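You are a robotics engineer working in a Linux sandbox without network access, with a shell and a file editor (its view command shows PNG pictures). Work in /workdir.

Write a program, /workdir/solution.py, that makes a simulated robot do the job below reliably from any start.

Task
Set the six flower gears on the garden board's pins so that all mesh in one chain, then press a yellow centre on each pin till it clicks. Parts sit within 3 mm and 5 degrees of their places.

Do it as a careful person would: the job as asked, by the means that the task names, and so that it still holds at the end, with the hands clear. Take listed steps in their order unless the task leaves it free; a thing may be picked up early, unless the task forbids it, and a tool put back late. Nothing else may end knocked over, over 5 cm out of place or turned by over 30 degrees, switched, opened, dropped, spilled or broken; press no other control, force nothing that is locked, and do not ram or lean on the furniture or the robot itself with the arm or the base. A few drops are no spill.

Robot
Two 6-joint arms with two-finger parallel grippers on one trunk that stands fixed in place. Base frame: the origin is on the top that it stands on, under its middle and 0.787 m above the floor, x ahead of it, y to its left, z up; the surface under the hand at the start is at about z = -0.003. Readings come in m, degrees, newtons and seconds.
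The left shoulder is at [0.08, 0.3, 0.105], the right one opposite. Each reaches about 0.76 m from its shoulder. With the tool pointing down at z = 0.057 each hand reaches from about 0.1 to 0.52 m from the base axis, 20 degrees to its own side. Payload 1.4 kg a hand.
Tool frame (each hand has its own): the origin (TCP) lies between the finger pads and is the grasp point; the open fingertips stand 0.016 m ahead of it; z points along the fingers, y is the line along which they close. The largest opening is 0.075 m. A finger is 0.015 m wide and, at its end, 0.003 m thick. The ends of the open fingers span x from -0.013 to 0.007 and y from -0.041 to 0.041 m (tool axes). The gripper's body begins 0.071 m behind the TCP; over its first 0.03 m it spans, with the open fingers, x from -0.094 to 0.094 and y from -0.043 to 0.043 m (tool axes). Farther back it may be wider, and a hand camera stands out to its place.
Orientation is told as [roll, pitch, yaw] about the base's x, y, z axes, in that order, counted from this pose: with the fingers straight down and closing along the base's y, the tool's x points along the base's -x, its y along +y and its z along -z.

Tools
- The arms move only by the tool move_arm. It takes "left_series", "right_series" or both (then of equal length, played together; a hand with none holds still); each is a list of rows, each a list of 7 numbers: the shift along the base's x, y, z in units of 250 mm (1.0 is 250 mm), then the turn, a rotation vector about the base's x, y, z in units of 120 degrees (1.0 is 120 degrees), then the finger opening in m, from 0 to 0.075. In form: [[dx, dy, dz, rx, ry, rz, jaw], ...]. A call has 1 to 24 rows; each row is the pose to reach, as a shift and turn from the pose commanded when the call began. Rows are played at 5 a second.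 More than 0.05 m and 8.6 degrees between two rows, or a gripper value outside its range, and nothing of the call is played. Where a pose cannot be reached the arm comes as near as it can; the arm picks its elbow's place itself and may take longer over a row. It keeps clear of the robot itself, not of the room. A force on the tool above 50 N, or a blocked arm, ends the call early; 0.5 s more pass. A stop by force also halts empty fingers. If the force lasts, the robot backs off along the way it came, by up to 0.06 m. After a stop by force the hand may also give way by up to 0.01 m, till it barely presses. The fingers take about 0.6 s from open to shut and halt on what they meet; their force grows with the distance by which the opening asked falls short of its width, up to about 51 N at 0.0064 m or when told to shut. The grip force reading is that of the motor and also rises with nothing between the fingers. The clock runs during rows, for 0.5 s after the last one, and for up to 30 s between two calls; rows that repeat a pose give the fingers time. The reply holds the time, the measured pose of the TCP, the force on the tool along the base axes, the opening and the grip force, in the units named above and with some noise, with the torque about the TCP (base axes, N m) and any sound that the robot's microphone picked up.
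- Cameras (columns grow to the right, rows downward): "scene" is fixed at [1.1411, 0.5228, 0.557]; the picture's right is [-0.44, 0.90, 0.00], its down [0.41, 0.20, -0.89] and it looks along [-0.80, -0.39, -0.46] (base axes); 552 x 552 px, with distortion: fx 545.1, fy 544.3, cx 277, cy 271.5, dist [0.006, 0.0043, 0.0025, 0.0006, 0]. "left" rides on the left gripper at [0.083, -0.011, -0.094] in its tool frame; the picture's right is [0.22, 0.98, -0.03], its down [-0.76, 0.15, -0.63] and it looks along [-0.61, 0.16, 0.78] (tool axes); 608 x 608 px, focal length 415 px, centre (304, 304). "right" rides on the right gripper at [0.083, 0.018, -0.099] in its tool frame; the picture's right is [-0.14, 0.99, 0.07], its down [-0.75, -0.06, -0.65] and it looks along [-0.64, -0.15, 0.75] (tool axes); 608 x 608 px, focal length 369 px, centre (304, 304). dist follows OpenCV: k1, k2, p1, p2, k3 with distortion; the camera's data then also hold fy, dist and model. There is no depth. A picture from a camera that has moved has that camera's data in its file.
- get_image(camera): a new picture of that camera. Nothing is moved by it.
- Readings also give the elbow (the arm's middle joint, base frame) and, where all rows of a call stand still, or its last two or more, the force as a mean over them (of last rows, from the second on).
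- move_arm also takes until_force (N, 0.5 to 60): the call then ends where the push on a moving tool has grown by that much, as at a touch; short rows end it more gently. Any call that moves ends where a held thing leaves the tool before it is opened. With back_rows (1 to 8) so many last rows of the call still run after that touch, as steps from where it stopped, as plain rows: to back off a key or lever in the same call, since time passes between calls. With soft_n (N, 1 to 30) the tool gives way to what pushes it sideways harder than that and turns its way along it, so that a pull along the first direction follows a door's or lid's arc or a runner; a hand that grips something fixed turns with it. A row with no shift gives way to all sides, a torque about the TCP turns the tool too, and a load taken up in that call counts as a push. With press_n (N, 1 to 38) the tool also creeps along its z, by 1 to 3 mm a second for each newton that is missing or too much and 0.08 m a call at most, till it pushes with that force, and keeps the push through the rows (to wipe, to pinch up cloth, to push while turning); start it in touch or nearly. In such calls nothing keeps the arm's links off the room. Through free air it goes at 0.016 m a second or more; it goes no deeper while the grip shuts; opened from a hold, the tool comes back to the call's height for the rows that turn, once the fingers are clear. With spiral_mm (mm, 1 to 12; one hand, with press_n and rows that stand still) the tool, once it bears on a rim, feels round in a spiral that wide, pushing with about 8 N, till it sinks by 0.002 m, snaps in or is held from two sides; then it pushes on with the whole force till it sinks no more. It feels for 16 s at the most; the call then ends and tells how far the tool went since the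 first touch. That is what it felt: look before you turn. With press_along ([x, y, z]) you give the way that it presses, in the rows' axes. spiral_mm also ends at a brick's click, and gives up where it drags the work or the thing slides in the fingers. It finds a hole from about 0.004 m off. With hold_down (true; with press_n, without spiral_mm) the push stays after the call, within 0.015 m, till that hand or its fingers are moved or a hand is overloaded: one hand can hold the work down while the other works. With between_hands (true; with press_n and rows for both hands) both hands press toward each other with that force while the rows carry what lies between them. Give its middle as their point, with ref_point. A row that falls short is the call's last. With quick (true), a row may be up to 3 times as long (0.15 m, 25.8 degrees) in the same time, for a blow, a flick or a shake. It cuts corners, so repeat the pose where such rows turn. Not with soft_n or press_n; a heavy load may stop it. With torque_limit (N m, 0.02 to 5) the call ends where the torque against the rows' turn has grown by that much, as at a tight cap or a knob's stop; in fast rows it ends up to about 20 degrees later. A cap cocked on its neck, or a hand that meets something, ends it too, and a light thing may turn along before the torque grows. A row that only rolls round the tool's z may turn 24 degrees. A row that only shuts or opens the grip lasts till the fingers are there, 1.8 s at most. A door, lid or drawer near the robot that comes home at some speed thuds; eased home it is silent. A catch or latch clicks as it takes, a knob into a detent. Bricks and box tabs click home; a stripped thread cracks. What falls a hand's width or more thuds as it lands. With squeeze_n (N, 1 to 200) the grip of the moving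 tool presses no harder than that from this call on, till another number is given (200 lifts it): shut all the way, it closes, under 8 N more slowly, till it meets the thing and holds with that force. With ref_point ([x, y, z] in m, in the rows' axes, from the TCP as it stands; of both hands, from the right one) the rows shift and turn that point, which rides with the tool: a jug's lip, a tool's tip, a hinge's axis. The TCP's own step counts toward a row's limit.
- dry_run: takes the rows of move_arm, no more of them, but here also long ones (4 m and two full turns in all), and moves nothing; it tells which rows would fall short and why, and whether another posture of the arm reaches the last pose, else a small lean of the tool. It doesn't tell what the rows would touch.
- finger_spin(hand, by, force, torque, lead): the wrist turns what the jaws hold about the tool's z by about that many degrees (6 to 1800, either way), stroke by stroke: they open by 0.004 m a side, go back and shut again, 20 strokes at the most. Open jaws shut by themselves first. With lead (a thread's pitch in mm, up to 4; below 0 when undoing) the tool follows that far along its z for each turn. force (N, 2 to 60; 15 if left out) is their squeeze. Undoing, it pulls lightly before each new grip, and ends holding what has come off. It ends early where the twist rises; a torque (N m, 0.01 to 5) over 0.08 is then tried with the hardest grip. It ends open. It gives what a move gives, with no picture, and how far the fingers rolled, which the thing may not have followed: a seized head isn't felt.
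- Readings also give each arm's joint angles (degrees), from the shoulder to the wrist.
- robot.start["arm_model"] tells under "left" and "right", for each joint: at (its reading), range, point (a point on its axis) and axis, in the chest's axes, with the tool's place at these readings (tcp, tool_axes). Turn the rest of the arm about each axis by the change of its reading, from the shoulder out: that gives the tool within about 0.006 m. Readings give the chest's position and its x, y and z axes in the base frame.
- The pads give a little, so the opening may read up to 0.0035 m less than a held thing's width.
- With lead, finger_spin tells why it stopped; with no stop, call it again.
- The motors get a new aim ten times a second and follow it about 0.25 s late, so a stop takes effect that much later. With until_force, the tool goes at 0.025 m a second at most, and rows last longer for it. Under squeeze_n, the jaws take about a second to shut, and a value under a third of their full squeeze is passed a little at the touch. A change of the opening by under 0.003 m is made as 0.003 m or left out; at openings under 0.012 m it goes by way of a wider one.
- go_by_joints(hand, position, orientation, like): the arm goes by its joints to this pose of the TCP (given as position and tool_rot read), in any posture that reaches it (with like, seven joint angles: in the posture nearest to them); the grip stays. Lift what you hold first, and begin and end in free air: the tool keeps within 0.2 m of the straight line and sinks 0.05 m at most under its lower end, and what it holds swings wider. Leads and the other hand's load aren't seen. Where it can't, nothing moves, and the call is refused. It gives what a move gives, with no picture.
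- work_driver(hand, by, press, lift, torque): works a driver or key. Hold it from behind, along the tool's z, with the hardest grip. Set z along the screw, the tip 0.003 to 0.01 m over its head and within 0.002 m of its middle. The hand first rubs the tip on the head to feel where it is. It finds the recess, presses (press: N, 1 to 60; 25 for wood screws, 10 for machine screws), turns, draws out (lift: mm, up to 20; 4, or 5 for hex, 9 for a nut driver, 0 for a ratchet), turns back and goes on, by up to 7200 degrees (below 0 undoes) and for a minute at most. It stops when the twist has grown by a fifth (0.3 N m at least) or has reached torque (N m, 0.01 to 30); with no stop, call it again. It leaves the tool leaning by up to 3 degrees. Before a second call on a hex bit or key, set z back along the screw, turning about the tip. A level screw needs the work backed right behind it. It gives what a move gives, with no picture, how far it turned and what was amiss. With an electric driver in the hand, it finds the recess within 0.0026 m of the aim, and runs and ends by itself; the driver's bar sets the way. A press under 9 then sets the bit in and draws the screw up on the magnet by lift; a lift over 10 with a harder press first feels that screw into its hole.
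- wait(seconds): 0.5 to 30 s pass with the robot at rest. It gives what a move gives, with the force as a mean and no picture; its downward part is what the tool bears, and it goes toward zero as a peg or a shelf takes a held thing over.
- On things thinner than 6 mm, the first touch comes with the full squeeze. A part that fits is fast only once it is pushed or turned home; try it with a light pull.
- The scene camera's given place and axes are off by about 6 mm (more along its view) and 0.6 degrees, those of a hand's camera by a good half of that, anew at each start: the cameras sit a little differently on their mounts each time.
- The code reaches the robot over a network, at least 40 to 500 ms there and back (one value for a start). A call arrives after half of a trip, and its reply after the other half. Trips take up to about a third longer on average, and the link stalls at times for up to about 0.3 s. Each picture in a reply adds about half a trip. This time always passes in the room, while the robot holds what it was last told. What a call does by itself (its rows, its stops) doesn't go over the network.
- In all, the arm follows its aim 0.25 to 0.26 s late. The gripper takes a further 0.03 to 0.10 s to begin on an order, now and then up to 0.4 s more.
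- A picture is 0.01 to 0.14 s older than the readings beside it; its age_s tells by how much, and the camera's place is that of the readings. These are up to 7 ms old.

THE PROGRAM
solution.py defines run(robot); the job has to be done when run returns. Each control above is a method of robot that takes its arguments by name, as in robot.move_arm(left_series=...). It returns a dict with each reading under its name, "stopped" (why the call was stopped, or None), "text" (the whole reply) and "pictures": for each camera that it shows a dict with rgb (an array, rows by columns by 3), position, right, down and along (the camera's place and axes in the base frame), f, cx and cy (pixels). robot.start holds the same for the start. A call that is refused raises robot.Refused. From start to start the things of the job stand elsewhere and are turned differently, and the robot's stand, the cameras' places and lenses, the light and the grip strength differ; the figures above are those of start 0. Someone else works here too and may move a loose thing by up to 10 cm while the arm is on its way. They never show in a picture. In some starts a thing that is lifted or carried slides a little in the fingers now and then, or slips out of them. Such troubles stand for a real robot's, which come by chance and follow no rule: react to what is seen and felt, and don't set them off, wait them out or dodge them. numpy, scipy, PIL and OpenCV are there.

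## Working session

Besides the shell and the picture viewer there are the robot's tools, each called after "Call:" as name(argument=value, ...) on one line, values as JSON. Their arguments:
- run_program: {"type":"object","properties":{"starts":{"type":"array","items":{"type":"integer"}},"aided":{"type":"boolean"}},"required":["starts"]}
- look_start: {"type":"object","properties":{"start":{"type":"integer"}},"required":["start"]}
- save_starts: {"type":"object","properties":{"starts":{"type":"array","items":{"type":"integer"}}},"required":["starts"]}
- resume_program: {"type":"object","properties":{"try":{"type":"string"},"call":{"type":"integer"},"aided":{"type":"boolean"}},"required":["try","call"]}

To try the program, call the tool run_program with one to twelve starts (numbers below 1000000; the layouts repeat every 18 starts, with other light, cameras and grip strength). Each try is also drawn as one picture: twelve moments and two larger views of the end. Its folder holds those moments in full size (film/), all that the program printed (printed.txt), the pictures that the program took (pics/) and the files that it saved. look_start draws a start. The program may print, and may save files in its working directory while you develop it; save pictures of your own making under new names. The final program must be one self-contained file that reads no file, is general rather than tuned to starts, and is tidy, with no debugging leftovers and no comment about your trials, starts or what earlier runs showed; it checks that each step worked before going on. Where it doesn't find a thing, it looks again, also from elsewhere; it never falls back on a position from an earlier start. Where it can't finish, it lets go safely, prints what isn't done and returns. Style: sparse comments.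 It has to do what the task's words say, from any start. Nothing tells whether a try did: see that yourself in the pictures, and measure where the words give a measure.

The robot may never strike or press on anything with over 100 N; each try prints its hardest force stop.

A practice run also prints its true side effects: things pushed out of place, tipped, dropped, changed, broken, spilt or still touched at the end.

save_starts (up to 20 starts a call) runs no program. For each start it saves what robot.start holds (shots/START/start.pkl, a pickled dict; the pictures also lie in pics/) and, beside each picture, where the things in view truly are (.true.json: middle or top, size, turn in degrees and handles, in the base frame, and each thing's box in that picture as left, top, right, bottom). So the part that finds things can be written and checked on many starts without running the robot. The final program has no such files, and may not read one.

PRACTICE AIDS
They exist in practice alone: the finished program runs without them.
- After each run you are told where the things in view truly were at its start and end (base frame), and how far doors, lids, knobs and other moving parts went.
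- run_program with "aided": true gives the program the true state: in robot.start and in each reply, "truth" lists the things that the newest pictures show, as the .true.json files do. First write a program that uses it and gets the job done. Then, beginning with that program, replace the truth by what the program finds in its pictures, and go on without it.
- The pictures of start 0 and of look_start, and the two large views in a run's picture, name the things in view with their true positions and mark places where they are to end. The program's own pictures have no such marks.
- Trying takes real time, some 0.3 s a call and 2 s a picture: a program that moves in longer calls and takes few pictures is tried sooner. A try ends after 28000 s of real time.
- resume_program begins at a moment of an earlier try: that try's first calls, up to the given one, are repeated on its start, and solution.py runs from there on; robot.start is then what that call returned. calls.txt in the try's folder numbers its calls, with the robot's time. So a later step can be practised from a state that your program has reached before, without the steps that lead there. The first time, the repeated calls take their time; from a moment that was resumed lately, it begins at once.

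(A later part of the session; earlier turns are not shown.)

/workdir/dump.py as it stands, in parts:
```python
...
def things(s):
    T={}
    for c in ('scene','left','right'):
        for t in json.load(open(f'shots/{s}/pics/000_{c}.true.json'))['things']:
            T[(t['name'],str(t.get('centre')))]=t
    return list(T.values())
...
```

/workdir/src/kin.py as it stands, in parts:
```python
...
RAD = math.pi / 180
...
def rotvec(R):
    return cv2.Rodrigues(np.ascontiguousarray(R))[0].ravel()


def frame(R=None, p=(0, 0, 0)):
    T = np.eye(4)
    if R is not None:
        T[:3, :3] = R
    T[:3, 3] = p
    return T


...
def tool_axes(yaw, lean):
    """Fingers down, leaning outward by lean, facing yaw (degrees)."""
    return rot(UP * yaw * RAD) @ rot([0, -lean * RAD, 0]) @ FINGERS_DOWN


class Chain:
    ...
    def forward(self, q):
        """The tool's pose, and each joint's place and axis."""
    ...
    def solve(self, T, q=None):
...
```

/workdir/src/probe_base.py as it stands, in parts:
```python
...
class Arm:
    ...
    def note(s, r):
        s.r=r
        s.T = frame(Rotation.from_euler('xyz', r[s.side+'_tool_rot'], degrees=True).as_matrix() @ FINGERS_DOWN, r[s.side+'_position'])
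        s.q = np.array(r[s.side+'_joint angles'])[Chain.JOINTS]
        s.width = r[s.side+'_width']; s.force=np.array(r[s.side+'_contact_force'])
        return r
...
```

```bash
cd /workdir && cat lib.py src/probe_base.py src/probe2.py t5.py t7.py t9.py; cat dump.py mont.py
```

```text
import pickle,glob,os,time,sys
from mont import mont
for _n in ('kin','view','board','parts','arm','room','job'):
    if os.path.exists(f'/workdir/src/{_n}.py'): exec(compile(open(f'/workdir/src/{_n}.py').read(),f'src/{_n}.py','exec'))
np.set_printoptions(precision=2,suppress=True,linewidth=170)
def probe(run):
    D=pickle.load(open(f'runs/{run}/log.pkl','rb')); L=D['log']; M={}
    for l in L:
        if l['tag']=='scene': continue
        if l['tag']=='start':
            v=View(l['pic'])
            m0=inv(l['T'])@v.pose; m,ok=find_mount(v,m0,l['width']); M[l['side']]=(m0,m)
            assert ok
        l['M']=M[l['side']]
    return L
def mkview(l):
    v=View(l['pic']); m0,m=l['M']
    v.tool=v.pose@inv(m0); v.pose=v.tool@m; v.mount=m
    v.clear=~grow(v.cover([apply(inv(m),h) for h in gripper_hulls(l['width'])]),3)
    return v
def outline(im,mask,col=(255,0,0)):
    cs,_=cv2.findContours(mask.astype('uint8'),cv2.RETR_LIST,cv2.CHAIN_APPROX_NONE); cv2.drawContours(im,cs,-1,col,1); return im
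from scipy.spatial.transform import Rotation

import pickle
class Arm:
    def __init__(s, robot, side):
        s.robot, s.side = robot, side
        s.chain = Chain(robot.start["arm_model"][side], np.array(robot.start["chest position"]))
        s.jaw = 0.075
        s.log=[]
        s.note(robot.start)
    def note(s, r):
        s.r=r
        s.T = frame(Rotation.from_euler('xyz', r[s.side+'_tool_rot'], degrees=True).as_matrix() @ FINGERS_DOWN, r[s.side+'_position'])
        s.q = np.array(r[s.side+'_joint angles'])[Chain.JOINTS]
        s.width = r[s.side+'_width']; s.force=np.array(r[s.side+'_contact_force'])
        return r
    def shift(s, d, w=(0,0,0), jaw=None, step=0.03, hold=0, **kw):
        if jaw is not None: s.jaw=jaw
        d=np.asarray(d,float); w=np.asarray(w,float)
        n = max(1, math.ceil(np.linalg.norm(d)/step), math.ceil(np.linalg.norm(w)/RAD/7))
        n=min(n,24-hold)
        rows=[[*map(float,d*k/n/0.25), *map(float,w*k/n/RAD/120), s.jaw] for k in range(1,n+1)]
        rows+= [rows[-1]]*hold
        r=s.note(s.robot.move_arm(**{s.side+'_series':rows}, **kw))
        extra={k:v for k,v in r.items() if not (k.startswith('left_') or k.startswith('right_') or k.startswith('chest') or k in('text','time','truth','pictures') or 'allow a turn' in k) and v is not None}
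        if extra: print('   extra',extra)
        return r
    def goto(s, T, **kw):
        return s.shift(T[:3,3]-s.T[:3,3], rotvec(T[:3,:3]@s.T[:3,:3].T), **kw)
    def pose(s, p, lean, dyaw=0):
        yaw=math.degrees(math.atan2(p[1]-s.chain.foot[1], p[0]-s.chain.foot[0]))
        return frame(tool_axes(yaw+dyaw,lean),p)
    def look(s, tag='', cam=None):
        r=s.robot.get_image(camera=cam or s.side)
        s.log.append(dict(tag=tag,pic=r['pictures'][cam or s.side],T=s.T.copy(),q=s.q.copy(),width=s.width,truth=r.get('truth'),side=s.side))
        return s.log[-1]
def find(r,name):
    return [t for t in r['truth'] if t['name'].startswith(name)]
def run(robot):
    arms=[Arm(robot,'left'),Arm(robot,'right')]
    rng=np.random.default_rng(int(robot.start['pictures']['left']['f']*10))
    def polar(A,az,r,z,lean,roll):
        return frame(tool_axes(az,lean)@rot([0,0,-roll*RAD]),np.r_[A.chain.foot+r*np.array([math.cos(az*RAD),math.sin(az*RAD)]),z])
    def ok(A,T):
        q=A.chain.solve(T); return q is not None and q[2]>20 and q[3]<85 and abs(q[5])<115
    for A,sg in zip(arms,(1,-1)):
        p=robot.start['pictures'][A.side]
        A.M=inv(A.T)@frame(np.array([p['right'],p['down'],p['along']]).T,p['position'])
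        A.look('start')
        az=math.degrees(math.atan2(A.T[1,3]-A.chain.foot[1],A.T[0,3]-A.chain.foot[0]))
        A.goto(polar(A,az,0.33,0.3,36,0))
        A.goto(polar(A,40*sg,0.33,0.3,36,0))
    for A,sg in zip(arms,(1,-1)):
        A.goto(polar(A,70*sg,0.33,0.3,36,-110*sg))
        for az in range(110,-71,-20):
            A.goto(polar(A,az*sg,0.33,0.3,36,-110*sg)); A.look('sweep')
        A.goto(polar(A,-30*sg,0.33,0.3,36,0))
        b=np.array(find(robot.start,'garden')[0]['centre'])
        n=0
        while n<14:
            bb=find(A.log[-1],'garden')
            if bb: b=np.array(bb[0]['centre'])
            az=math.degrees(math.atan2(b[1]-A.chain.foot[1],b[0]-A.chain.foot[0]))
            Rm=tool_axes(az,rng.uniform(-10,35))@rot([0,0,rng.uniform(-80,80)*RAD*(n<8)])
            tgt=b+np.r_[rng.uniform(-.05,.05,2),0]
            P=apply(A.M,np.array([0,-0.35,1])*rng.uniform(0.17,0.32))
            T=frame(Rm,tgt-Rm@P)
            if T[2,3]<0.105 or not ok(A,T): continue
            A.goto(T); A.look('board'); n+=1
        for k in range(8):
            A.shift(rng.normal(size=3)*0.003); A.look('step')
        A.goto(polar(A,-20*sg,0.33,0.22,20,0))
        nc=0
        for t in robot.start['truth']:
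            if not('gear' in t['name'] or 'centre' in t['name']): continue
            g=np.array(t['centre'])
            if (g[1]>b[1])!=(sg>0): continue
            if 'centre' in t['name']:
                nc+=1
                if nc>2: continue
            lean=rng.uniform(0,28)
            while not ok(A,A.pose(np.r_[g[:2],0.09],lean)): lean+=2
            A.goto(A.pose(np.r_[g[:2],0.09],lean)); A.look('far '+t['name'])
            A.goto(A.pose(np.r_[g[:2],0.062],lean)); A.look('near '+t['name'])
            A.goto(A.pose(np.r_[g[:2],0.09],lean))
        A.goto(polar(A,20*sg,0.33,0.3,36,0))
        A.goto(polar(A,50*sg,0.33,0.3,36,0))
    arms[0].look('scene','scene')
    pickle.dump(dict(start=robot.start,log=arms[0].log+arms[1].log),open('log.pkl','wb'))
from lib import *
def draw(b,s):
    im=s.view.rgb.copy()
    for p in s.edges[0]: cv2.circle(im,tuple(np.round(p).astype(int)),1,(0,0,255),-1)
    for i,p in enumerate(s.uv): cv2.circle(im,tuple(np.round(p).astype(int)),8 if s.kinds[i]<2 else 14,(0,0,255) if i in s.seen else (255,0,0),1)
    for p in s.view.pixels(apply(inv(s.camera),b.marks)): cv2.circle(im,tuple(np.round(p).astype(int)),1,(255,0,255),-1)
    return im
if __name__=='__main__':
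  ims=[]; OUT={}
  for run in ('009_start4','009_start7','009_start13','009_start27'):
    L=probe(run); t0=time.time()
    B=[l for l in L if l['tag'] in('board','step')]
    t=[t for t in B[0]['truth'] if t['name']=='garden board'][0]
    sc=t['size'][0]/0.3053
    b=Board(frame(rot(UP*t['yaw']*RAD),[*t['centre'][:2],t['foot_top_z'][1]-0.033*sc]),sc)
    V=[mkview(l) for l in B]
    S=[b.locate(v,inv(b.pose)@v.pose,0.025,5) for v in V]
    order=np.argsort([np.linalg.slogdet(s.cov)[1] for s in S])
    done=[]
    for k in order:
        s=b.locate(V[k],S[k].camera,0.015,4); s.l=B[k]
        if done and len(s.seen)<5: print('fail',k,len(s.uv),len(s.seen)); ims.append(draw(b,s)); continue
        b.absorb(s); done.append(s)
        if len(done) in(2,4,8): b.adjust(done,1)
    b.adjust(done,3); b.adjust(done,3)
    res=[np.vstack([(s.view.pixels(apply(inv(s.camera),b.marks[s.index]))-s.uv[s.seen])[s.kinds[s.seen]==k] for s in done]) for k in range(3)]
    print(run,time.time()-t0,np.bincount(b.kinds),b.half/sc*1000,[(len(r),round(float(r.std()),2)) for r in res],[len(s.seen) for s in done])
    P=b.marks[b.kinds==2]; P=P[np.argsort(P[:,0])]/sc*1000
    print(P[:,:2].T,np.linalg.norm(np.diff(P,axis=0),axis=1)/2.5,b.votes[b.kinds==2])
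    ims+=[draw(b,done[-1])]
    OUT[run]=dict(pose=b.pose,S=[(s.l,s.view.tool,s.view.mount,s.camera,s.cov,[i for i,l in enumerate(B) if l is s.l][0]) for s in done],pins=P*sc/1000,sc=sc)
  pickle.dump(OUT,open('v/sights.pkl','wb'))
  mont(ims[:8],'v/a.png',4,450)
from lib import *
O=pickle.load(open('v/sights.pkl','rb')); OUT=[]
for run,o in O.items():
    st=pickle.load(open(f'runs/{run}/log.pkl','rb'))['start']
    ch={s:Chain(st['arm_model'][s],np.array(st['chest position'])) for s in('left','right')}
    S=[s for s in o['S'] if s[0]['tag']=='board']
    sc=o['sc']*0.3053/0.3; k=sc*146.7/(o['sc']*151)
    sp=np.r_[.001,.001,.01,.01,.002,Chain.ERROR_SPREAD,Chain.ERROR_SPREAD]
    def cam(x,l,tool,mount):
        e=x[5:23] if l['side']=='left' else x[23:]
        return nudged(ch[l['side']].corrected(l['q'],tool,e),e[12:])@mount
    def res(y):
        x=y*sp; B=frame(rot(UP*x[3])@o['pose'][:3,:3],o['pose'][:3,3]+x[:3]); E=[]
        for l,tool,mount,c,cov,i in S:
            d=mount@inv(cam(x,l,tool,mount))@B@frame(c[:3,:3],c[:3,3]*k*(1+x[4]))@inv(mount)
            E.append(np.r_[d[:3,3]/0.0006,rotvec(d[:3,:3])/0.002])
        return np.ravel(E),y
    y,cov=fit(res,np.zeros(41),8,1e-3); x=y*sp
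    print(run,sc,x[:5]*1000,res(y)[0].std())
    for l in probe(run):
        if l['tag']=='scene': continue
        v=mkview(l); l['cam']=cam(x,l,v.tool,v.mount); l['sc']=sc; l['run']=run; l['all']=st['truth']
        l['board']=frame(rot(UP*x[3])@o['pose'][:3,:3],o['pose'][:3,3]+x[:3]); l['pins']=o['pins'][np.abs(o['pins'][:,1])<0.05]*k
        OUT.append(l)
pickle.dump(OUT,open('v/cal.pkl','wb'))
from lib import *
L=pickle.load(open('v/cal.pkl','rb'))
def crop(v,part,f,size=300):
    u=v.pixels(apply(f.pose,UP*0.009)); r=(part.radius+0.008)/np.linalg.norm(f.pose[:3,3])*v.f[0]*1.1
    g=np.stack(np.meshgrid(*[np.linspace(r,-r,size)]*2),-1)
    im=cv2.remap(v.rgb,(g+u).astype('f'),None,cv2.INTER_CUBIC)
    tr=lambda p:tuple(np.round((r-(p-u))/(2*r)*(size-1)).astype(int))
    if isinstance(part,Gear):
        for p in v.pixels(apply(f.pose,part.edge[f.debug[0]])): cv2.circle(im,tr(p),1,(0,255,255),-1)
    else:
        h=cv2.convexHull(np.array([tr(p) for p in v.pixels(apply(f.pose,part.skin))],np.int32)); cv2.polylines(im,[h],True,(0,255,255),1)
    for p in f.debug[1]: cv2.circle(im,tr(p),0,(0,0,0),-1)
    return im
if __name__=='__main__':
  R=[]
  for l in L:
    if l['tag'].split()[0] not in('near','far'): continue
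    name=l['tag'].split()[1]
    t=min([t for t in l['all'] if t['name'].startswith(name)],key=lambda t:np.linalg.norm(t['centre']-l['T'][:3,3]))
    if np.linalg.norm((t['centre']-l['T'][:3,3])[:2])>0.03: continue
    v=mkview(l); v.pose=l['cam']; sc=l['sc']
    part=Cap(sc) if name=='flower' else Gear(name,sc)
    G=frame(None,[*t['centre'][:2],t['foot_top_z'][0]])
    t0=time.time()
    f=part.locate(v,inv(v.pose)@G,[.02,.02,.02,.3,.3],0.012,True)
    if f is None: print('none',l['run'],l['tag']); continue
    W=v.pose@f.pose
    R.append((name,f,v,part,(W[:3,3]-G[:3,3])*1000,W[:2,2]/RAD,l,time.time()-t0))
  for name in list(GEARS)+['flower']:
    r=[x for x in R if x[0]==name]
    print(name,len(r),'q',np.sort([x[1].quality for x in r]),'t',np.mean([x[7] for x in r]).round(2))
    print('   tilt',np.array([np.linalg.norm(x[5]) for x in r]),'dz',np.array([x[4][2] for x in r]).round(1),'dil',np.mean([x[1].debug[3] for x in r],0))
  pickle.dump([(x[0],x[1],x[2].f,x[3].scale) for x in R],open('v/fits.pkl','wb'))
  R.sort(key=lambda x:x[1].quality)
  S=[x for x in R if x[0]!='flower'][:6]+[x for x in R if x[0]=='flower'][:4]
  mont([crop(x[2],x[3],x[1]) for x in S],'v/a.png',5,None,[f'{x[1].quality:.2f}' for x in S])
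import pickle, json, numpy as np,sys
def things(s):
    T={}
    for c in ('scene','left','right'):
        for t in json.load(open(f'shots/{s}/pics/000_{c}.true.json'))['things']:
            T[(t['name'],str(t.get('centre')))]=t
    return list(T.values())
if __name__=='__main__':
  for s in map(int,sys.argv[1:]):
    d=pickle.load(open(f'shots/{s}/start.pkl','rb'))
    print('---',s,d['pictures']['scene']['position'],d['pictures']['scene']['f'],[ (d['pictures'][c]['f'],'dist' in d['pictures'][c]) for c in ('left','right')], d['left_position'], d['right_position'],d['left_tool_rot'][2],d['right_tool_rot'][2])
    o=[]
    for t in things(s):
        if 'size' not in t: print('   ',t); continue
        n=t['name']
        if n=='garden board': print('  ',n,t['centre'],t['size'],t['yaw'],t['foot_top_z'])
        elif 'gear' in n: o.append(f"{n[:3]}({t['centre'][0]:.2f},{t['centre'][1]:.2f},d{t['size'][0]*1000:.0f}{',t%d'%t['tilt'] if t['tilt'] else ''})")
        elif n=='flower centre': o.append(f"c({t['centre'][0]:.2f},{t['centre'][1]:.2f}{',t%d'%t['tilt'] if t['tilt'] else ''})")
        elif n=='activity tray': pass
        else: o.append(f"{n}({t['centre'][0]:.2f},{t['centre'][1]:.2f},h{t['size'][2]})")
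    print('  ',' '.join(o))
import sys,glob,numpy as np,cv2
def mont(ims,out,cols=3,size=None,labels=None):
    o=[]
    for i,im in enumerate(ims):
        im=np.ascontiguousarray(im).copy()
        if im.ndim==2: im=np.dstack([im]*3)
        if size: im=cv2.resize(im,(size,int(size*im.shape[0]/im.shape[1])),interpolation=cv2.INTER_AREA if size<im.shape[1] else cv2.INTER_CUBIC)
        if labels:
            cv2.putText(im,str(labels[i]),(4,16),0,0.5,(0,0,0),3); cv2.putText(im,str(labels[i]),(4,16),0,0.5,(255,255,0),1)
        o.append(im)
    h=max(i.shape[0] for i in o); w=max(i.shape[1] for i in o)
    o=[cv2.copyMakeBorder(i,0,h-i.shape[0],0,w-i.shape[1],cv2.BORDER_CONSTANT) for i in o]
    while len(o)%cols: o.append(np.zeros_like(o[0]))
    cv2.imwrite(out,np.vstack([np.hstack(o[i:i+cols]) for i in range(0,len(o),cols)])[:,:,::-1])
if __name__=='__main__':
    out,cols,size=sys.argv[1],int(sys.argv[2]),int(sys.argv[3])
    fs=sys.argv[4:]
    mont([cv2.imread(f)[:,:,::-1] for f in fs],out,cols,size,[f.split('/')[-1][:-4] for f in fs])
```

View /workdir/start0/pics/000_scene.png

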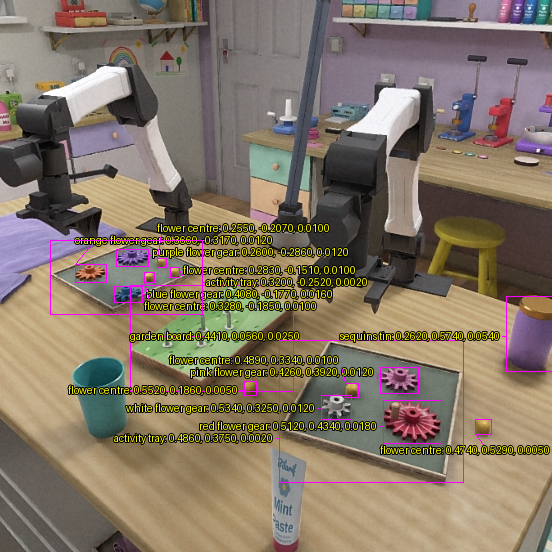

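```bash
cd /workdir && time python t9.py && ls runs && python dump.py 0 1 2 3 4 5 6 7 8 9 10 11 12 13 14 15 16 17
```

```text
white 6 q [0.73 0.75 0.83 0.83 0.87 0.91] t 0.09
   tilt [1.77 1.16 1.33 0.54 1.37 1.5 ] dz [-4.5 -4.4 -5.7 -5.4 -6.4 -6. ] dil [-0.43  0.61  0.02  0.01 -0.04]
blue 8 q [0.71 0.78 0.79 0.79 0.79 0.81 0.81 0.86] t 0.08
   tilt [0.49 0.55 0.86 0.68 0.92 0.82 1.47 1.42] dz [-0.9 -0.4 -4.3 -3.3 -5.  -4.9 -4.  -4.3] dil [-0.01  0.41 -0.27  0.17 -0.01]
pink 8 q [0.57 0.63 0.64 0.68 0.74 0.76 0.8  0.84] t 0.12
   tilt [1.2  1.29 1.55 1.47 0.68 0.62 0.35 0.41] dz [-1.6 -0.4 -2.6 -2.5 -3.4 -3.4 -5.1 -4.9] dil [-0.13  0.32 -0.25  0.06 -0.  ]
orange 8 q [0.77 0.8  0.8  0.82 0.85 0.87 0.88 0.93] t 0.09
   tilt [1.16 1.14 0.62 0.6  0.59 0.53 0.48 0.58] dz [-1.  -0.7 -3.9 -2.8 -3.7 -3.8 -4.9 -5.2] dil [-0.11  0.35 -0.32 -0.07  0.01]
purple 8 q [0.82 0.84 0.84 0.84 0.85 0.87 0.91 0.92] t 0.07
   tilt [0.91 0.86 0.84 0.88 0.58 0.5  0.4  0.38] dz [-2.6 -1.9 -2.9 -2.4 -3.5 -2.9 -3.1 -3.3] dil [-0.17  0.2  -0.21 -0.03 -0.04]
red 8 q [0.74 0.75 0.83 0.84 0.84 0.87 0.88 0.89] t 0.08
   tilt [1.24 1.24 1.36 1.41 0.44 0.5  1.03 1.03] dz [ 1.8  1.9 -2.3 -1.7 -3.4 -3.1 -4.  -3.5] dil [-0.    0.3  -0.31  0.06  0.06]
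flower 30 q [0.12 0.15 0.78 0.85 0.93 0.95 0.95 0.95 0.97 0.97 1.   1.   1.   1.   1.   1.   1.   1.   1.   1.   1.   1.   1.   1.   1.   1.   1.   1.   1.   1.  ] t 0.04
   tilt [0. 0. 0. 0. 0. 0. 0. 0. 0. 0. 0. 0. 0. 0. 0. 0. 0. 0. 0. 0. 0. 0. 0. 0. 0. 0. 0. 0. 0. 0.] dz [-0.9 -1.9 -0.5 -1.3 -3.6 -6.8  0.9  0.7 -1.3 -1.6 -1.7 -0.8 -1.6 -1.3 -3.1 -2.  -2.4 -2.2 -2.2 -1.4 -2.6 -1.9 -2.1 -2.8 -3.5 -3.4 -1.1 -1.4 -1.3 -2.1] dil [ 0.  0. -0.]
002_start15
004_start0
005_start2
009_start13
009_start27
009_start4
009_start7
--- 0 [1.1411 0.5228 0.557 ] 545.1 [(414.9, False), (369.1, False)] [0.3951, 0.2961, 0.1155] [0.3968, -0.2952, 0.1209] 0.1 0.0
   garden board [0.441, 0.056, 0.025] [0.28, 0.159, 0.057] -7.0 [-0.003, 0.053]
   red(0.51,0.43,d82) blu(0.41,-0.18,d54,t9) ora(0.37,-0.32,d64) whi(0.53,0.33,d45) pin(0.43,0.39,d58) pur(0.26,-0.29,d73) c(0.47,0.53) c(0.55,0.19) c(0.49,0.33) c(0.33,-0.18) c(0.28,-0.15) c(0.26,-0.21) sequins tin(0.26,0.57,h0.114)
--- 1 [1.1181 1.0499 0.6696] 752.4 [(427.3, False), (422.5, False)] [0.3978, 0.296, 0.1191] [0.3963, -0.2958, 0.1245] 0.0 0.1
   garden board [0.462, 0.067, 0.024] [0.277, 0.157, 0.055] -1.0 [-0.003, 0.052]
   red(0.45,0.44,d82) blu(0.53,-0.08,d54) ora(0.43,-0.29,d63) whi(0.42,0.31,d45) pin(0.36,0.44,d58) pur(0.32,-0.28,d72) c(0.43,0.36) c(0.34,0.56) c(0.32,0.34) c(0.36,-0.22) c(0.38,-0.17) c(0.33,-0.13) toothpaste tube(0.20,0.15,h0.14)
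--- 2 [0.675  1.0171 0.3657] 641.2 [(349.4, False), (408.8, False)] [0.2236, 0.5088, 0.127] [0.4001, -0.2955, 0.1268] 0.2 0.0
   garden board [0.25, 0.193, 0.026] [0.314, 0.178, 0.061] -92.0 [-0.005, 0.056]
    {'name': 'purple pyjama top', 'centre': [0.397, -0.513, -0.003], 'corners': [[0.521, -0.789, -0.002], [0.527, -0.24, -0.002], [0.14, -0.328, -0.003], [0.136, -0.692, -0.002]], 'top_z': 0.002, 'own_corners': [[0.14, -0.328, -0.003], [0.136, -0.692, -0.002], [0.521, -0.789, -0.002], [0.527, -0.24, -0.002]], 'lies_open': 1.0, 'neck': [0.621, -0.515, -0.003], 'box': [0, 0, 417, 430]}
   red(0.34,0.53,d93) blu(0.32,-0.05,d61,t7) ora(0.33,-0.20,d72) whi(0.37,0.44,d51) pin(0.24,0.52,d65) pur(0.22,-0.19,d82) c(0.25,0.44) c(0.22,0.66) c(0.18,0.43) c(0.43,0.11) c(0.32,-0.12) c(0.18,-0.12)
--- 3 [0.6083 1.3889 0.3893] 759.9 [(346.3, False), (390.3, False)] [0.2383, 0.4968, 0.1172] [0.3976, -0.2953, 0.12] 0.0 -0.1
   garden board [0.39, 0.228, 0.021] [0.285, 0.162, 0.054] 8.0 [-0.006, 0.048]
   red(0.38,0.55,d84) blu(0.28,0.51,d56) ora(0.41,-0.23,d65) whi(0.37,0.44,d46) pin(0.41,-0.10,d59) pur(0.29,-0.22,d75) c(0.45,0.41) c(0.28,0.41) c(0.31,0.45) c(0.33,-0.12) c(0.33,-0.01) c(0.29,-0.16) seeds tin(0.07,0.50,h0.114)
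--- 4 [0.8542 0.6338 0.3831] 579.3 [(428.3, False), (407.1, False)] [0.3982, 0.2958, 0.108] [0.3978, -0.2962, 0.1315] 0.0 -0.3
   garden board [0.296, -0.028, 0.021] [0.318, 0.18, 0.057] 79.0 [-0.008, 0.049]
   red(0.21,-0.36,d94) blu(0.30,0.23,d62) ora(0.35,0.35,d72) whi(0.21,-0.23,d51) pin(0.30,-0.33,d66) pur(0.46,0.32,d83) c(0.23,-0.47) c(0.30,-0.27) c(0.35,-0.29) c(0.40,0.26) c(0.36,0.19) c(0.45,0.18) model tower(0.64,0.43,h0.17)
--- 5 [-0.0614  1.1239  0.4225] 652.6 [(409.1, False), (347.5, False)] [0.3933, 0.2959, 0.1154] [0.3971, -0.2953, 0.12] 0.1 0.0
   garden board [0.245, 0.297, 0.023] [0.31, 0.176, 0.054] -70.0 [-0.004, 0.051]
    {'name': 'purple pyjama top', 'centre': [0.519, -0.381, -0.002], 'corners': [[0.702, -0.622, -0.001], [0.585, -0.086, -0.001], [0.227, -0.258, -0.002], [0.305, -0.615, -0.001]], 'top_z': 0.004, 'own_corners': [[0.227, -0.258, -0.002], [0.305, -0.615, -0.001], [0.702, -0.622, -0.001], [0.585, -0.086, -0.001]], 'lies_open': 1.0, 'neck': [0.738, -0.333, -0.002], 'box': [0, 0, 608, 505]}
   red(0.20,0.67,d91) blu(0.33,0.03,d60) ora(0.10,0.63,d71) whi(0.26,0.57,d50) pin(0.38,-0.04,d64) pur(0.28,-0.09,d81) c(0.17,0.58) c(0.13,0.57) c(0.24,0.51) c(0.28,0.00) c(0.25,0.03) c(0.24,-0.00)
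--- 6 [ 0.9011 -0.7368  0.3581] 563.6 [(421.9, False), (408.4, False)] [0.3969, 0.2956, 0.116] [0.3962, -0.2962, 0.1218] 0.0 -0.1
   garden board [0.46, -0.055, 0.02] [0.314, 0.178, 0.06] -177.0 [-0.01, 0.05]
    {'name': 'folded pyjama top', 'centre': [0.62, 0.132, -0.181], 'corners': [[0.718, 0.035, -0.172], [0.741, 0.22, -0.18], [0.522, 0.226, -0.171], [0.524, 0.037, -0.171]], 'top_z': -0.17}
   red(0.41,0.36,d93,t6) blu(0.40,-0.31,d61) ora(0.39,-0.42,d72) whi(0.48,0.24,d51,t14) pin(0.28,0.31,d65) pur(0.29,-0.41,d82) c(0.33,0.23) c(0.29,0.18) c(0.30,0.21) c(0.33,-0.32) c(0.47,-0.33,t1) c(0.27,-0.32)
--- 7 [0.8434 0.7061 0.4925] 572.0 [(416.8, False), (357.9, False)] [0.395, 0.2958, 0.1152] [0.3967, -0.2955, 0.1212] 0.0 -0.1
   garden board [0.386, 0.062, 0.026] [0.283, 0.16, 0.054] 7.0 [-0.002, 0.053]
   red(0.30,0.47,d83) blu(0.38,-0.14,d55) ora(0.42,-0.22,d64) whi(0.32,0.34,d46) pin(0.18,0.43,d59) pur(0.30,-0.29,d74) c(0.17,0.37) c(0.27,0.33) c(0.19,0.34) c(0.34,-0.21) c(0.33,-0.14) c(0.27,-0.20) seeds tin(0.56,0.40,h0.114)
--- 8 [1.1791 0.5931 0.5246] 544.8 [(350.1, False), (420.5, False)] [0.3959, 0.2955, 0.1147] [0.397, -0.2958, 0.1199] 0.1 0.2
   garden board [0.457, 0.129, 0.025] [0.291, 0.165, 0.055] 173.0 [-0.002, 0.052]
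   red(0.59,0.53,d86) blu(0.47,-0.14,d57) ora(0.43,-0.24,d66) whi(0.58,0.43,d47) pin(0.45,0.53,d60) pur(0.31,-0.22,d76) c(0.49,0.39) c(0.53,0.36) c(0.47,0.43) c(0.41,-0.13) c(0.41,-0.07) c(0.32,-0.16) shampoo bottle(0.22,0.12,h0.17)
--- 9 [ 1.5141 -0.2236  0.4028] 664.4 [(395.3, False), (409.9, False)] [0.3927, 0.2952, 0.1151] [0.3983, -0.2957, 0.1196] 0.1 -0.2
   garden board [0.432, 0.104, 0.027] [0.299, 0.17, 0.058] -11.0 [-0.003, 0.056]
    {'name': 'purple pyjama top', 'centre': [0.456, -0.54, 0.0], 'corners': [[0.574, -0.818, 0.0], [0.591, -0.269, 0.0], [0.202, -0.35, -0.001], [0.191, -0.714, 0.0]], 'top_z': 0.005, 'own_corners': [[0.202, -0.35, -0.001], [0.191, -0.714, 0.0], [0.574, -0.818, 0.0], [0.591, -0.269, 0.0]], 'lies_open': 1.0, 'neck': [0.68, -0.547, -0.001], 'box': [0, 0, 409, 466]}
   red(0.45,0.47,d88) blu(0.31,0.54,d58) ora(0.39,-0.22,d68) whi(0.42,0.36,d48) pin(0.41,-0.11,d62) pur(0.29,-0.19,d78) c(0.35,0.43) c(0.27,0.41) c(0.27,0.47) c(0.30,-0.13) c(0.34,-0.15) c(0.33,-0.09)
--- 10 [ 1.3764 -0.4679  0.5955] 723.5 [(421.5, False), (397.0, False)] [0.3971, 0.2959, 0.1149] [0.3969, -0.2957, 0.1199] 0.0 0.9
   garden board [0.449, 0.168, 0.023] [0.293, 0.166, 0.057] -171.0 [-0.006, 0.051]
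    {'name': 'purple pyjama top', 'centre': [0.381, -0.576, -0.003], 'corners': [[0.46, -0.868, -0.003], [0.553, -0.327, -0.003], [0.156, -0.352, -0.004], [0.094, -0.711, -0.003]], 'top_z': 0.002, 'own_corners': [[0.156, -0.352, -0.004], [0.094, -0.711, -0.003], [0.46, -0.868, -0.003], [0.553, -0.327, -0.003]], 'lies_open': 1.0, 'neck': [0.602, -0.614, -0.004], 'box': [0, 0, 326, 440]}
   red(0.27,-0.20,d86) blu(0.38,-0.09,d57) ora(0.38,-0.21,d67) whi(0.48,0.33,d47,t12) pin(0.36,0.53,d61) pur(0.48,0.48,d77) c(0.35,0.43) c(0.42,0.39) c(0.30,0.39) c(0.34,-0.14) c(0.26,-0.13) c(0.25,-0.05)
--- 11 [ 1.5253 -0.4386  0.4451] 747.4 [(428.2, False), (352.2, False)] [0.3933, 0.2957, 0.1164] [0.3965, -0.2955, 0.1211] 0.0 -0.1
   garden board [0.44, -0.002, 0.024] [0.306, 0.173, 0.054] -150.0 [-0.003, 0.051]
   red(0.40,0.35,d90) blu(0.50,-0.20,d60) ora(0.47,-0.37,d70) whi(0.39,0.23,d49) pin(0.24,0.37,d64) pur(0.35,-0.38,d80) c(0.26,0.26) c(0.47,0.16) c(0.32,0.45) c(0.41,-0.27) c(0.40,-0.22) c(0.34,-0.22) paint bottle(0.59,-0.12,h0.15)
--- 12 [-0.7411  0.9036  0.7063] 608.4 [(370.8, False), (369.9, False)] [0.3966, 0.2959, 0.1149] [0.3964, -0.2959, 0.1202] 0.0 -0.2
   garden board [0.265, 0.125, 0.02] [0.293, 0.166, 0.056] -85.0 [-0.008, 0.048]
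    {'name': 'purple pyjama top', 'centre': [0.439, -0.56, -0.006], 'corners': [[0.584, -0.825, -0.006], [0.547, -0.278, -0.006], [0.167, -0.396, -0.007], [0.192, -0.76, -0.005]], 'top_z': -0.001, 'own_corners': [[0.167, -0.396, -0.007], [0.192, -0.76, -0.005], [0.584, -0.825, -0.006], [0.547, -0.278, -0.006]], 'lies_open': 1.0, 'neck': [0.662, -0.545, -0.007], 'box': [0, 0, 339, 436]}
   red(0.31,0.50,d86) blu(0.33,-0.15,d57) ora(0.36,-0.26,d67) whi(0.34,0.35,d47,t12) pin(0.18,0.50,d61) pur(0.25,-0.27,d76) c(0.38,0.60) c(0.23,0.45) c(0.25,0.35) c(0.26,-0.16) c(0.39,-0.04) c(0.24,-0.06)
--- 13 [0.1165 1.0102 0.4078] 732.3 [(427.4, False), (414.8, False)] [0.396, 0.2961, 0.1152] [0.3964, -0.2956, 0.12] 0.0 0.0
   garden board [0.358, 0.031, 0.024] [0.306, 0.173, 0.058] -162.0 [-0.005, 0.053]
    {'name': 'purple pyjama top', 'centre': [0.463, -0.606, -0.003], 'corners': [[0.59, -0.88, -0.002], [0.591, -0.331, -0.002], [0.204, -0.423, -0.003], [0.203, -0.788, -0.002]], 'top_z': 0.002, 'own_corners': [[0.204, -0.423, -0.003], [0.203, -0.788, -0.002], [0.59, -0.88, -0.002], [0.591, -0.331, -0.002]], 'lies_open': 1.0, 'neck': [0.687, -0.606, -0.003], 'box': [0, 13, 302, 419]}
   red(0.36,0.36,d90) blu(0.42,-0.17,d60) ora(0.40,-0.30,d70) whi(0.33,0.28,d49) pin(0.26,0.41,d63) pur(0.28,-0.30,d80) c(0.32,0.53) c(0.40,0.28) c(0.25,0.32) c(0.28,-0.20) c(0.32,-0.17) c(0.27,-0.15)
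--- 14 [1.852  0.9453 0.7461] 752.4 [(403.9, False), (381.5, False)] [0.2236, 0.5083, 0.1148] [0.3974, -0.2957, 0.1199] 0.0 0.1
   garden board [0.479, 0.185, 0.028] [0.287, 0.162, 0.059] 161.0 [-0.001, 0.058]
    {'name': 'purple pyjama top', 'centre': [0.369, -0.499, 0.001], 'corners': [[0.422, -0.797, 0.001], [0.562, -0.266, 0.001], [0.164, -0.257, 0.0], [0.072, -0.61, 0.002]], 'top_z': 0.006, 'own_corners': [[0.164, -0.257, 0.0], [0.072, -0.61, 0.002], [0.422, -0.797, 0.001], [0.562, -0.266, 0.001]], 'lies_open': 1.0, 'neck': [0.586, -0.556, 0.0], 'box': [0, 0, 414, 423]}
   red(0.56,0.56,d84) blu(0.43,0.59,d56) ora(0.36,-0.21,d65) whi(0.53,0.44,d46) pin(0.41,-0.11,d59) pur(0.25,-0.16,d75) c(0.58,0.65) c(0.50,0.60) c(0.49,0.47) c(0.37,0.03) c(0.30,-0.05) c(0.32,0.04)
--- 15 [1.3964 0.9099 0.7144] 729.7 [(356.5, False), (420.3, False)] [0.2106, 0.5183, 0.118] [0.3958, -0.2965, 0.124] 0.2 -0.4
   garden board [0.482, 0.242, 0.023] [0.285, 0.161, 0.061] -8.0 [-0.007, 0.054]
    {'name': 'purple pyjama top', 'centre': [0.443, -0.461, -0.005], 'corners': [[0.525, -0.752, -0.005], [0.611, -0.21, -0.005], [0.215, -0.241, -0.006], [0.158, -0.601, -0.004]], 'top_z': 0.0, 'own_corners': [[0.215, -0.241, -0.006], [0.158, -0.601, -0.004], [0.525, -0.752, -0.005], [0.611, -0.21, -0.005]], 'lies_open': 1.0, 'neck': [0.664, -0.497, -0.006], 'box': [0, 0, 474, 433]}
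   red(0.54,0.66,d84) blu(0.42,-0.01,d55) ora(0.43,-0.12,d65) whi(0.55,0.52,d46) pin(0.43,0.67,d59) pur(0.33,-0.10,d74) c(0.46,0.56) c(0.48,0.59) c(0.53,0.42) c(0.28,-0.01) c(0.51,0.07) c(0.30,0.04)
--- 16 [1.0204 1.1661 0.3782] 745.0 [(399.1, False), (391.1, False)] [0.3969, 0.296, 0.1147] [0.3967, -0.2964, 0.12] 0.1 -0.1
   garden board [0.397, 0.096, 0.027] [0.323, 0.183, 0.058] -7.0 [-0.002, 0.056]
   red(0.32,0.41,d95) blu(0.20,0.39,d63) ora(0.47,-0.32,d74) whi(0.36,0.54,d52) pin(0.43,-0.20,d67) pur(0.37,-0.34,d84) c(0.34,0.31) c(0.29,0.24) c(0.27,0.33) c(0.31,-0.16) c(0.54,-0.28) c(0.37,-0.19) seeds tin(0.51,0.40,h0.114)
--- 17 [0.2316 0.9985 0.3376] 759.9 [(418.6, False), (370.9, False)] [0.3967, 0.2957, 0.1155] [0.397, -0.2964, 0.1202] -0.1 -0.2
   garden board [0.377, 0.067, 0.021] [0.309, 0.175, 0.058] 16.0 [-0.008, 0.05]
    {'name': 'purple pyjama top', 'centre': [0.485, -0.589, -0.006], 'corners': [[0.641, -0.848, -0.005], [0.581, -0.303, -0.005], [0.206, -0.436, -0.006], [0.246, -0.799, -0.005]], 'top_z': -0.001, 'own_corners': [[0.206, -0.436, -0.006], [0.246, -0.799, -0.005], [0.641, -0.848, -0.005], [0.581, -0.303, -0.005]], 'lies_open': 1.0, 'neck': [0.707, -0.565, -0.006], 'box': [0, 0, 337, 483]}
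   red(0.32,0.42,d91) blu(0.38,-0.15,d60,t8) ora(0.39,-0.30,d70) whi(0.36,0.31,d50) pin(0.21,0.47,d64,t8) pur(0.27,-0.30,d81) c(0.24,0.34) c(0.21,0.31) c(0.29,0.33) c(0.26,-0.21) c(0.29,-0.17) c(0.24,-0.17)
real	0m6.488s
user	0m5.735s
sys	0m0.948s
```

```bash
cd /workdir && cat > src/probe3.py <<'EOF'
def run(robot):
    A=Arm(robot,'left'); ch=A.chain
    C=A.T.copy(); log=[]
    rng=np.random.default_rng(1)
    def play(poses,tag,**kw):
        nonlocal C
        rows=[[*map(float,(P[:3,3]-C[:3,3])/0.25),*map(float,rotvec(P[:3,:3]@C[:3,:3].T)/RAD/120),0.075] for P in poses]
        r=A.note(robot.move_arm(left_series=rows,**kw)); C=poses[-1]
        log.append(dict(tag=tag,C=C,T=A.T.copy(),q=A.q.copy(),f=A.force.copy(),t=r['time'],stopped=r['stopped']))
    for rr,lean in((0.35,12),(0.52,28)):
        q0=ch.solve(C); q=ch.solve(frame(tool_axes(0,lean),[0.06+rr,0.3,0.115]))
        play([ch.forward(q0+(q-q0)*k/8)[0] for k in range(1,9)],'go')
        for amp in (0.15,):
            seq=np.r_[np.arange(1,9),np.arange(7,-9,-1),np.arange(-7,1)]*amp
            for s in seq:
                play([ch.forward(q+s*np.array([1,1,1,2,2,2]))[0]],'ramp')
        for k in range(3):
            r=A.note(robot.wait(seconds=1)); log.append(dict(tag='wait',C=C,T=A.T.copy(),q=A.q.copy(),f=A.force.copy(),t=r['time'],stopped=None))
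        for k in range(30):
            play([ch.forward(q+rng.uniform(-1,1,6)*np.array([1,1,1,2,2,2])*0.7)[0]],'rand')
        for k in range(12):
            g=q+rng.uniform(-1,1,6)*np.array([1,1,1,2,2,2])*0.5
            play([ch.forward(g+a*np.array([1,1,1,2,2,2]))[0] for a in (0.8,-0.7,0.6,-0.5,0.4,-0.3,0.2,-0.1,0)],'dither')
    pickle.dump(dict(start=robot.start,log=log),open('log.pkl','wb'))
EOF
cat src/kin.py src/probe_base.py src/probe3.py > solution.py
python - <<'EOF'
from dump import things
import numpy as np
for s in range(18):
    T=things(s); b=[t for t in T if t['name']=='garden board'][0]; S=b['size'][0]/0.3
    g={t['name'].split()[0]:t for t in T if 'gear' in t['name'] or 'centre' in t['name']}
    print(s,round(S,3),round(b['size'][2]/S*1000,1),{k[:3]:(round(v['size'][0]/S*1000,1),round(v['size'][2]/S*1000,1)) for k,v in g.items()})
EOF
```

```text
0 0.933 61.1 {'red': (87.9, 35.4), 'blu': (57.9, 21.4), 'ora': (68.6, 21.4), 'whi': (48.2, 21.4), 'pin': (62.1, 21.4), 'pur': (78.2, 21.4), 'flo': (21.4, 17.1)}
1 0.923 59.6 {'red': (88.8, 34.7), 'blu': (58.5, 21.7), 'ora': (68.2, 21.7), 'whi': (48.7, 21.7), 'pin': (62.8, 21.7), 'pur': (78.0, 21.7), 'flo': (20.6, 17.3)}
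2 1.047 58.3 {'red': (88.9, 34.4), 'blu': (58.3, 21.0), 'ora': (68.8, 21.0), 'whi': (48.7, 21.0), 'pin': (62.1, 21.0), 'pur': (78.3, 21.0), 'flo': (21.0, 17.2)}
3 0.95 56.8 {'red': (88.4, 33.7), 'blu': (58.9, 20.0), 'ora': (68.4, 20.0), 'whi': (48.4, 20.0), 'pin': (62.1, 20.0), 'pur': (78.9, 20.0), 'flo': (21.1, 16.8)}
4 1.06 53.8 {'red': (88.7, 31.1), 'blu': (58.5, 18.9), 'ora': (67.9, 18.9), 'whi': (48.1, 18.9), 'pin': (62.3, 18.9), 'pur': (78.3, 18.9), 'flo': (20.8, 16.0)}
5 1.033 52.3 {'red': (88.1, 31.0), 'blu': (58.1, 19.4), 'ora': (68.7, 19.4), 'whi': (48.4, 19.4), 'pin': (61.9, 19.4), 'pur': (78.4, 19.4), 'flo': (21.3, 15.5)}
6 1.047 57.3 {'red': (88.9, 33.4), 'blu': (58.3, 21.0), 'ora': (68.8, 21.0), 'whi': (48.7, 21.0), 'pin': (62.1, 21.0), 'pur': (78.3, 21.0), 'flo': (21.0, 16.2)}
7 0.943 57.2 {'red': (88.0, 32.9), 'blu': (58.3, 20.1), 'ora': (67.8, 20.1), 'whi': (48.8, 20.1), 'pin': (62.5, 20.1), 'pur': (78.4, 20.1), 'flo': (21.2, 17.0)}
8 0.97 56.7 {'red': (88.7, 33.0), 'blu': (58.8, 20.6), 'ora': (68.0, 20.6), 'whi': (48.5, 20.6), 'pin': (61.9, 20.6), 'pur': (78.4, 20.6), 'flo': (20.6, 16.5)}
9 0.997 58.2 {'red': (88.3, 34.1), 'blu': (58.2, 21.1), 'ora': (68.2, 21.1), 'whi': (48.2, 21.1), 'pin': (62.2, 21.1), 'pur': (78.3, 21.1), 'flo': (21.1, 17.1)}
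10 0.977 58.4 {'red': (88.1, 33.8), 'blu': (58.4, 20.5), 'ora': (68.6, 20.5), 'whi': (48.1, 20.5), 'pin': (62.5, 20.5), 'pur': (78.8, 20.5), 'flo': (21.5, 17.4)}
11 1.02 52.9 {'red': (88.2, 31.4), 'blu': (58.8, 19.6), 'ora': (68.6, 19.6), 'whi': (48.0, 19.6), 'pin': (62.7, 19.6), 'pur': (78.4, 19.6), 'flo': (20.6, 15.7)}
12 0.977 57.3 {'red': (88.1, 33.8), 'blu': (58.4, 20.5), 'ora': (68.6, 20.5), 'whi': (48.1, 20.5), 'pin': (62.5, 20.5), 'pur': (77.8, 20.5), 'flo': (20.5, 16.4)}
13 1.02 56.9 {'red': (88.2, 33.3), 'blu': (58.8, 20.6), 'ora': (68.6, 20.6), 'whi': (48.0, 20.6), 'pin': (61.8, 20.6), 'pur': (78.4, 20.6), 'flo': (20.6, 16.7)}
14 0.957 61.7 {'red': (87.8, 35.5), 'blu': (58.5, 22.0), 'ora': (67.9, 22.0), 'whi': (48.1, 22.0), 'pin': (61.7, 22.0), 'pur': (78.4, 22.0), 'flo': (20.9, 17.8)}
15 0.95 64.2 {'red': (88.4, 37.9), 'blu': (57.9, 23.2), 'ora': (68.4, 23.2), 'whi': (48.4, 23.2), 'pin': (62.1, 23.2), 'pur': (77.9, 23.2), 'flo': (21.1, 18.9)}
16 1.077 53.9 {'red': (88.2, 31.6), 'blu': (58.5, 19.5), 'ora': (68.7, 19.5), 'whi': (48.3, 19.5), 'pin': (62.2, 19.5), 'pur': (78.0, 19.5), 'flo': (21.4, 15.8)}
17 1.03 56.3 {'red': (88.3, 33.0), 'blu': (58.3, 20.4), 'ora': (68.0, 20.4), 'whi': (48.5, 20.4), 'pin': (62.1, 20.4), 'pur': (78.6, 20.4), 'flo': (21.4, 16.5)}
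```

Call:
run_program(starts=[0,13,9], aided=true)

```text
start 0: the program ran to its end; ended at 178 s after 156 calls; force stops 0; side effects: none; picture: runs/010_start0/film.png
truly, at the start (base frame, m): garden board middle [0.441, 0.056, 0.025], turned -7.0 degrees; red flower gear middle [0.512, 0.434, 0.018], turned -70.0 degrees; blue flower gear middle [0.408, -0.177, 0.016], turned 124.0 degrees; orange flower gear middle [0.366, -0.317, 0.012], turned -30.0 degrees; white flower gear middle [0.534, 0.325, 0.012], turned 171.0 degrees; pink flower gear middle [0.426, 0.392, 0.012], turned -128.0 degrees; purple flower gear middle [0.26, -0.286, 0.012], turned 81.0 degrees; flower centre middle [0.474, 0.529, 0.005], turned -89.0 degrees; flower centre middle [0.552, 0.186, 0.005], turned 139.0 degrees; flower centre middle [0.489, 0.334, 0.01], turned 9.0 degrees; flower centre middle [0.328, -0.185, 0.01], turned -51.0 degrees; flower centre middle [0.283, -0.151, 0.01], turned 174.0 degrees; flower centre middle [0.255, -0.207, 0.01], turned -47.0 degrees; activity tray middle [0.32, -0.252, 0.002], turned -104.0 degrees; activity tray middle [0.486, 0.375, 0.002], turned -86.0 degrees; sequins tin middle [0.262, 0.574, 0.054], turned -4.0 degrees
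truly, at the end (base frame, m): garden board middle [0.441, 0.056, 0.025], turned -7.0 degrees; red flower gear middle [0.512, 0.434, 0.018], turned -70.0 degrees; blue flower gear middle [0.408, -0.177, 0.016], turned 124.0 degrees; orange flower gear middle [0.366, -0.317, 0.012], turned -30.0 degrees; white flower gear middle [0.534, 0.325, 0.012], turned 171.0 degrees; pink flower gear middle [0.426, 0.392, 0.012], turned -128.0 degrees; purple flower gear middle [0.26, -0.286, 0.012], turned 81.0 degrees; flower centre middle [0.474, 0.529, 0.005], turned -89.0 degrees; flower centre middle [0.552, 0.186, 0.005], turned 139.0 degrees; flower centre middle [0.489, 0.334, 0.01], turned 9.0 degrees; flower centre middle [0.328, -0.185, 0.01], turned -51.0 degrees; flower centre middle [0.283, -0.151, 0.01], turned 174.0 degrees; flower centre middle [0.255, -0.207, 0.01], turned -47.0 degrees; activity tray middle [0.32, -0.252, 0.002], turned -104.0 degrees; activity tray middle [0.486, 0.375, 0.002], turned -86.0 degrees; toothpaste tube middle [0.768, 0.351, 0.067], turned 87.0 degrees

start 13: the program ran to its end; ended at 171 s after 156 calls; force stops 0; side effects: none; picture: runs/010_start13/film.png
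truly, at the start (base frame, m): garden board middle [0.358, 0.031, 0.024], turned -162.0 degrees; red flower gear middle [0.356, 0.361, 0.017], turned -89.0 degrees; blue flower gear middle [0.425, -0.165, 0.01], turned -50.0 degrees; orange flower gear middle [0.397, -0.302, 0.01], turned -16.0 degrees; white flower gear middle [0.325, 0.279, 0.01], turned -92.0 degrees; pink flower gear middle [0.264, 0.409, 0.01], turned -117.0 degrees; purple flower gear middle [0.279, -0.296, 0.01], turned 95.0 degrees; flower centre middle [0.315, 0.53, 0.004], turned 34.0 degrees; flower centre middle [0.398, 0.282, 0.008], turned -93.0 degrees; flower centre middle [0.249, 0.317, 0.008], turned -27.0 degrees; flower centre middle [0.276, -0.203, 0.008], turned 97.0 degrees; flower centre middle [0.321, -0.17, 0.008], turned -34.0 degrees; flower centre middle [0.273, -0.148, 0.008], turned 105.0 degrees; activity tray middle [0.333, -0.245, 0.001], turned -90.0 degrees; activity tray middle [0.318, 0.36, 0.001], turned -86.0 degrees; purple pyjama top middle [0.463, -0.606, -0.003], its own corners (two of the hem, then the upper outer ends) [[0.204, -0.423, -0.003], [0.203, -0.788, -0.002], [0.59, -0.88, -0.002], [0.591, -0.331, -0.002]], the middle of its top edge [0.687, -0.606, -0.003], 100% lying open
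truly, at the end (base frame, m): garden board middle [0.358, 0.031, 0.024], turned -162.0 degrees; red flower gear middle [0.356, 0.361, 0.017], turned -89.0 degrees; blue flower gear middle [0.425, -0.165, 0.01], turned -50.0 degrees; orange flower gear middle [0.397, -0.302, 0.01], turned -16.0 degrees; white flower gear middle [0.325, 0.279, 0.01], turned -92.0 degrees; pink flower gear middle [0.264, 0.409, 0.01], turned -117.0 degrees; purple flower gear middle [0.279, -0.296, 0.01], turned 95.0 degrees; flower centre middle [0.315, 0.53, 0.004], turned 34.0 degrees; flower centre middle [0.398, 0.282, 0.008], turned -93.0 degrees; flower centre middle [0.249, 0.317, 0.008], turned -27.0 degrees; flower centre middle [0.276, -0.203, 0.008], turned 97.0 degrees; flower centre middle [0.321, -0.17, 0.008], turned -34.0 degrees; flower centre middle [0.273, -0.148, 0.008], turned 105.0 degrees; activity tray middle [0.333, -0.245, 0.001], turned -90.0 degrees; rinsing beaker middle [0.614, 0.56, 0.043], turned 88.0 degrees; activity tray middle [0.318, 0.36, 0.001], turned -86.0 degrees

start 9: the program ran to its end; ended at 176 s after 156 calls; force stops 0; side effects: none; picture: runs/010_start9/film.png
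truly, at the start (base frame, m): garden board middle [0.432, 0.104, 0.027], turned -11.0 degrees; red flower gear middle [0.445, 0.47, 0.02], turned 163.0 degrees; blue flower gear middle [0.311, 0.542, 0.013], turned -59.0 degrees; orange flower gear middle [0.386, -0.223, 0.013], turned -27.0 degrees; white flower gear middle [0.416, 0.363, 0.013], turned -122.0 degrees; pink flower gear middle [0.412, -0.108, 0.013], turned -125.0 degrees; purple flower gear middle [0.293, -0.188, 0.013], turned 150.0 degrees; flower centre middle [0.348, 0.428, 0.011], turned -37.0 degrees; flower centre middle [0.273, 0.409, 0.011], turned 53.0 degrees; flower centre middle [0.269, 0.473, 0.011], turned 30.0 degrees; flower centre middle [0.304, -0.127, 0.011], turned -168.0 degrees; flower centre middle [0.345, -0.149, 0.011], turned 140.0 degrees; flower centre middle [0.334, -0.086, 0.011], turned -123.0 degrees; activity tray middle [0.336, -0.158, 0.004], turned -101.0 degrees; activity tray middle [0.366, 0.461, 0.004], turned -104.0 degrees; purple pyjama top middle [0.456, -0.54, 0.0], its own corners (two of the hem, then the upper outer ends) [[0.202, -0.35, -0.001], [0.191, -0.714, 0.0], [0.574, -0.818, 0.0], [0.591, -0.269, 0.0]], the middle of its top edge [0.68, -0.547, -0.001], 100% lying open
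truly, at the end (base frame, m): garden board middle [0.432, 0.104, 0.027], turned -11.0 degrees; red flower gear middle [0.445, 0.47, 0.02], turned 163.0 degrees; blue flower gear middle [0.311, 0.542, 0.013], turned -59.0 degrees; orange flower gear middle [0.386, -0.223, 0.013], turned -27.0 degrees; white flower gear middle [0.416, 0.363, 0.013], turned -122.0 degrees; pink flower gear middle [0.412, -0.108, 0.013], turned -125.0 degrees; purple flower gear middle [0.293, -0.188, 0.013], turned 150.0 degrees; flower centre middle [0.348, 0.428, 0.011], turned -37.0 degrees; flower centre middle [0.273, 0.409, 0.011], turned 53.0 degrees; flower centre middle [0.269, 0.473, 0.011], turned 30.0 degrees; flower centre middle [0.304, -0.127, 0.011], turned -168.0 degrees; flower centre middle [0.345, -0.149, 0.011], turned 140.0 degrees; flower centre middle [0.334, -0.086, 0.011], turned -123.0 degrees; activity tray middle [0.336, -0.158, 0.004], turned -101.0 degrees; purple pyjama top middle [0.456, -0.54, 0.0], its own corners (two of the hem, then the upper outer ends) [[0.202, -0.35, -0.001], [0.191, -0.714, 0.0], [0.574, -0.818, 0.0], [0.591, -0.269, 0.0]], the middle of its top edge [0.68, -0.547, -0.001], 100% lying open; folded pyjama top middle [0.598, 0.337, -0.167]
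```

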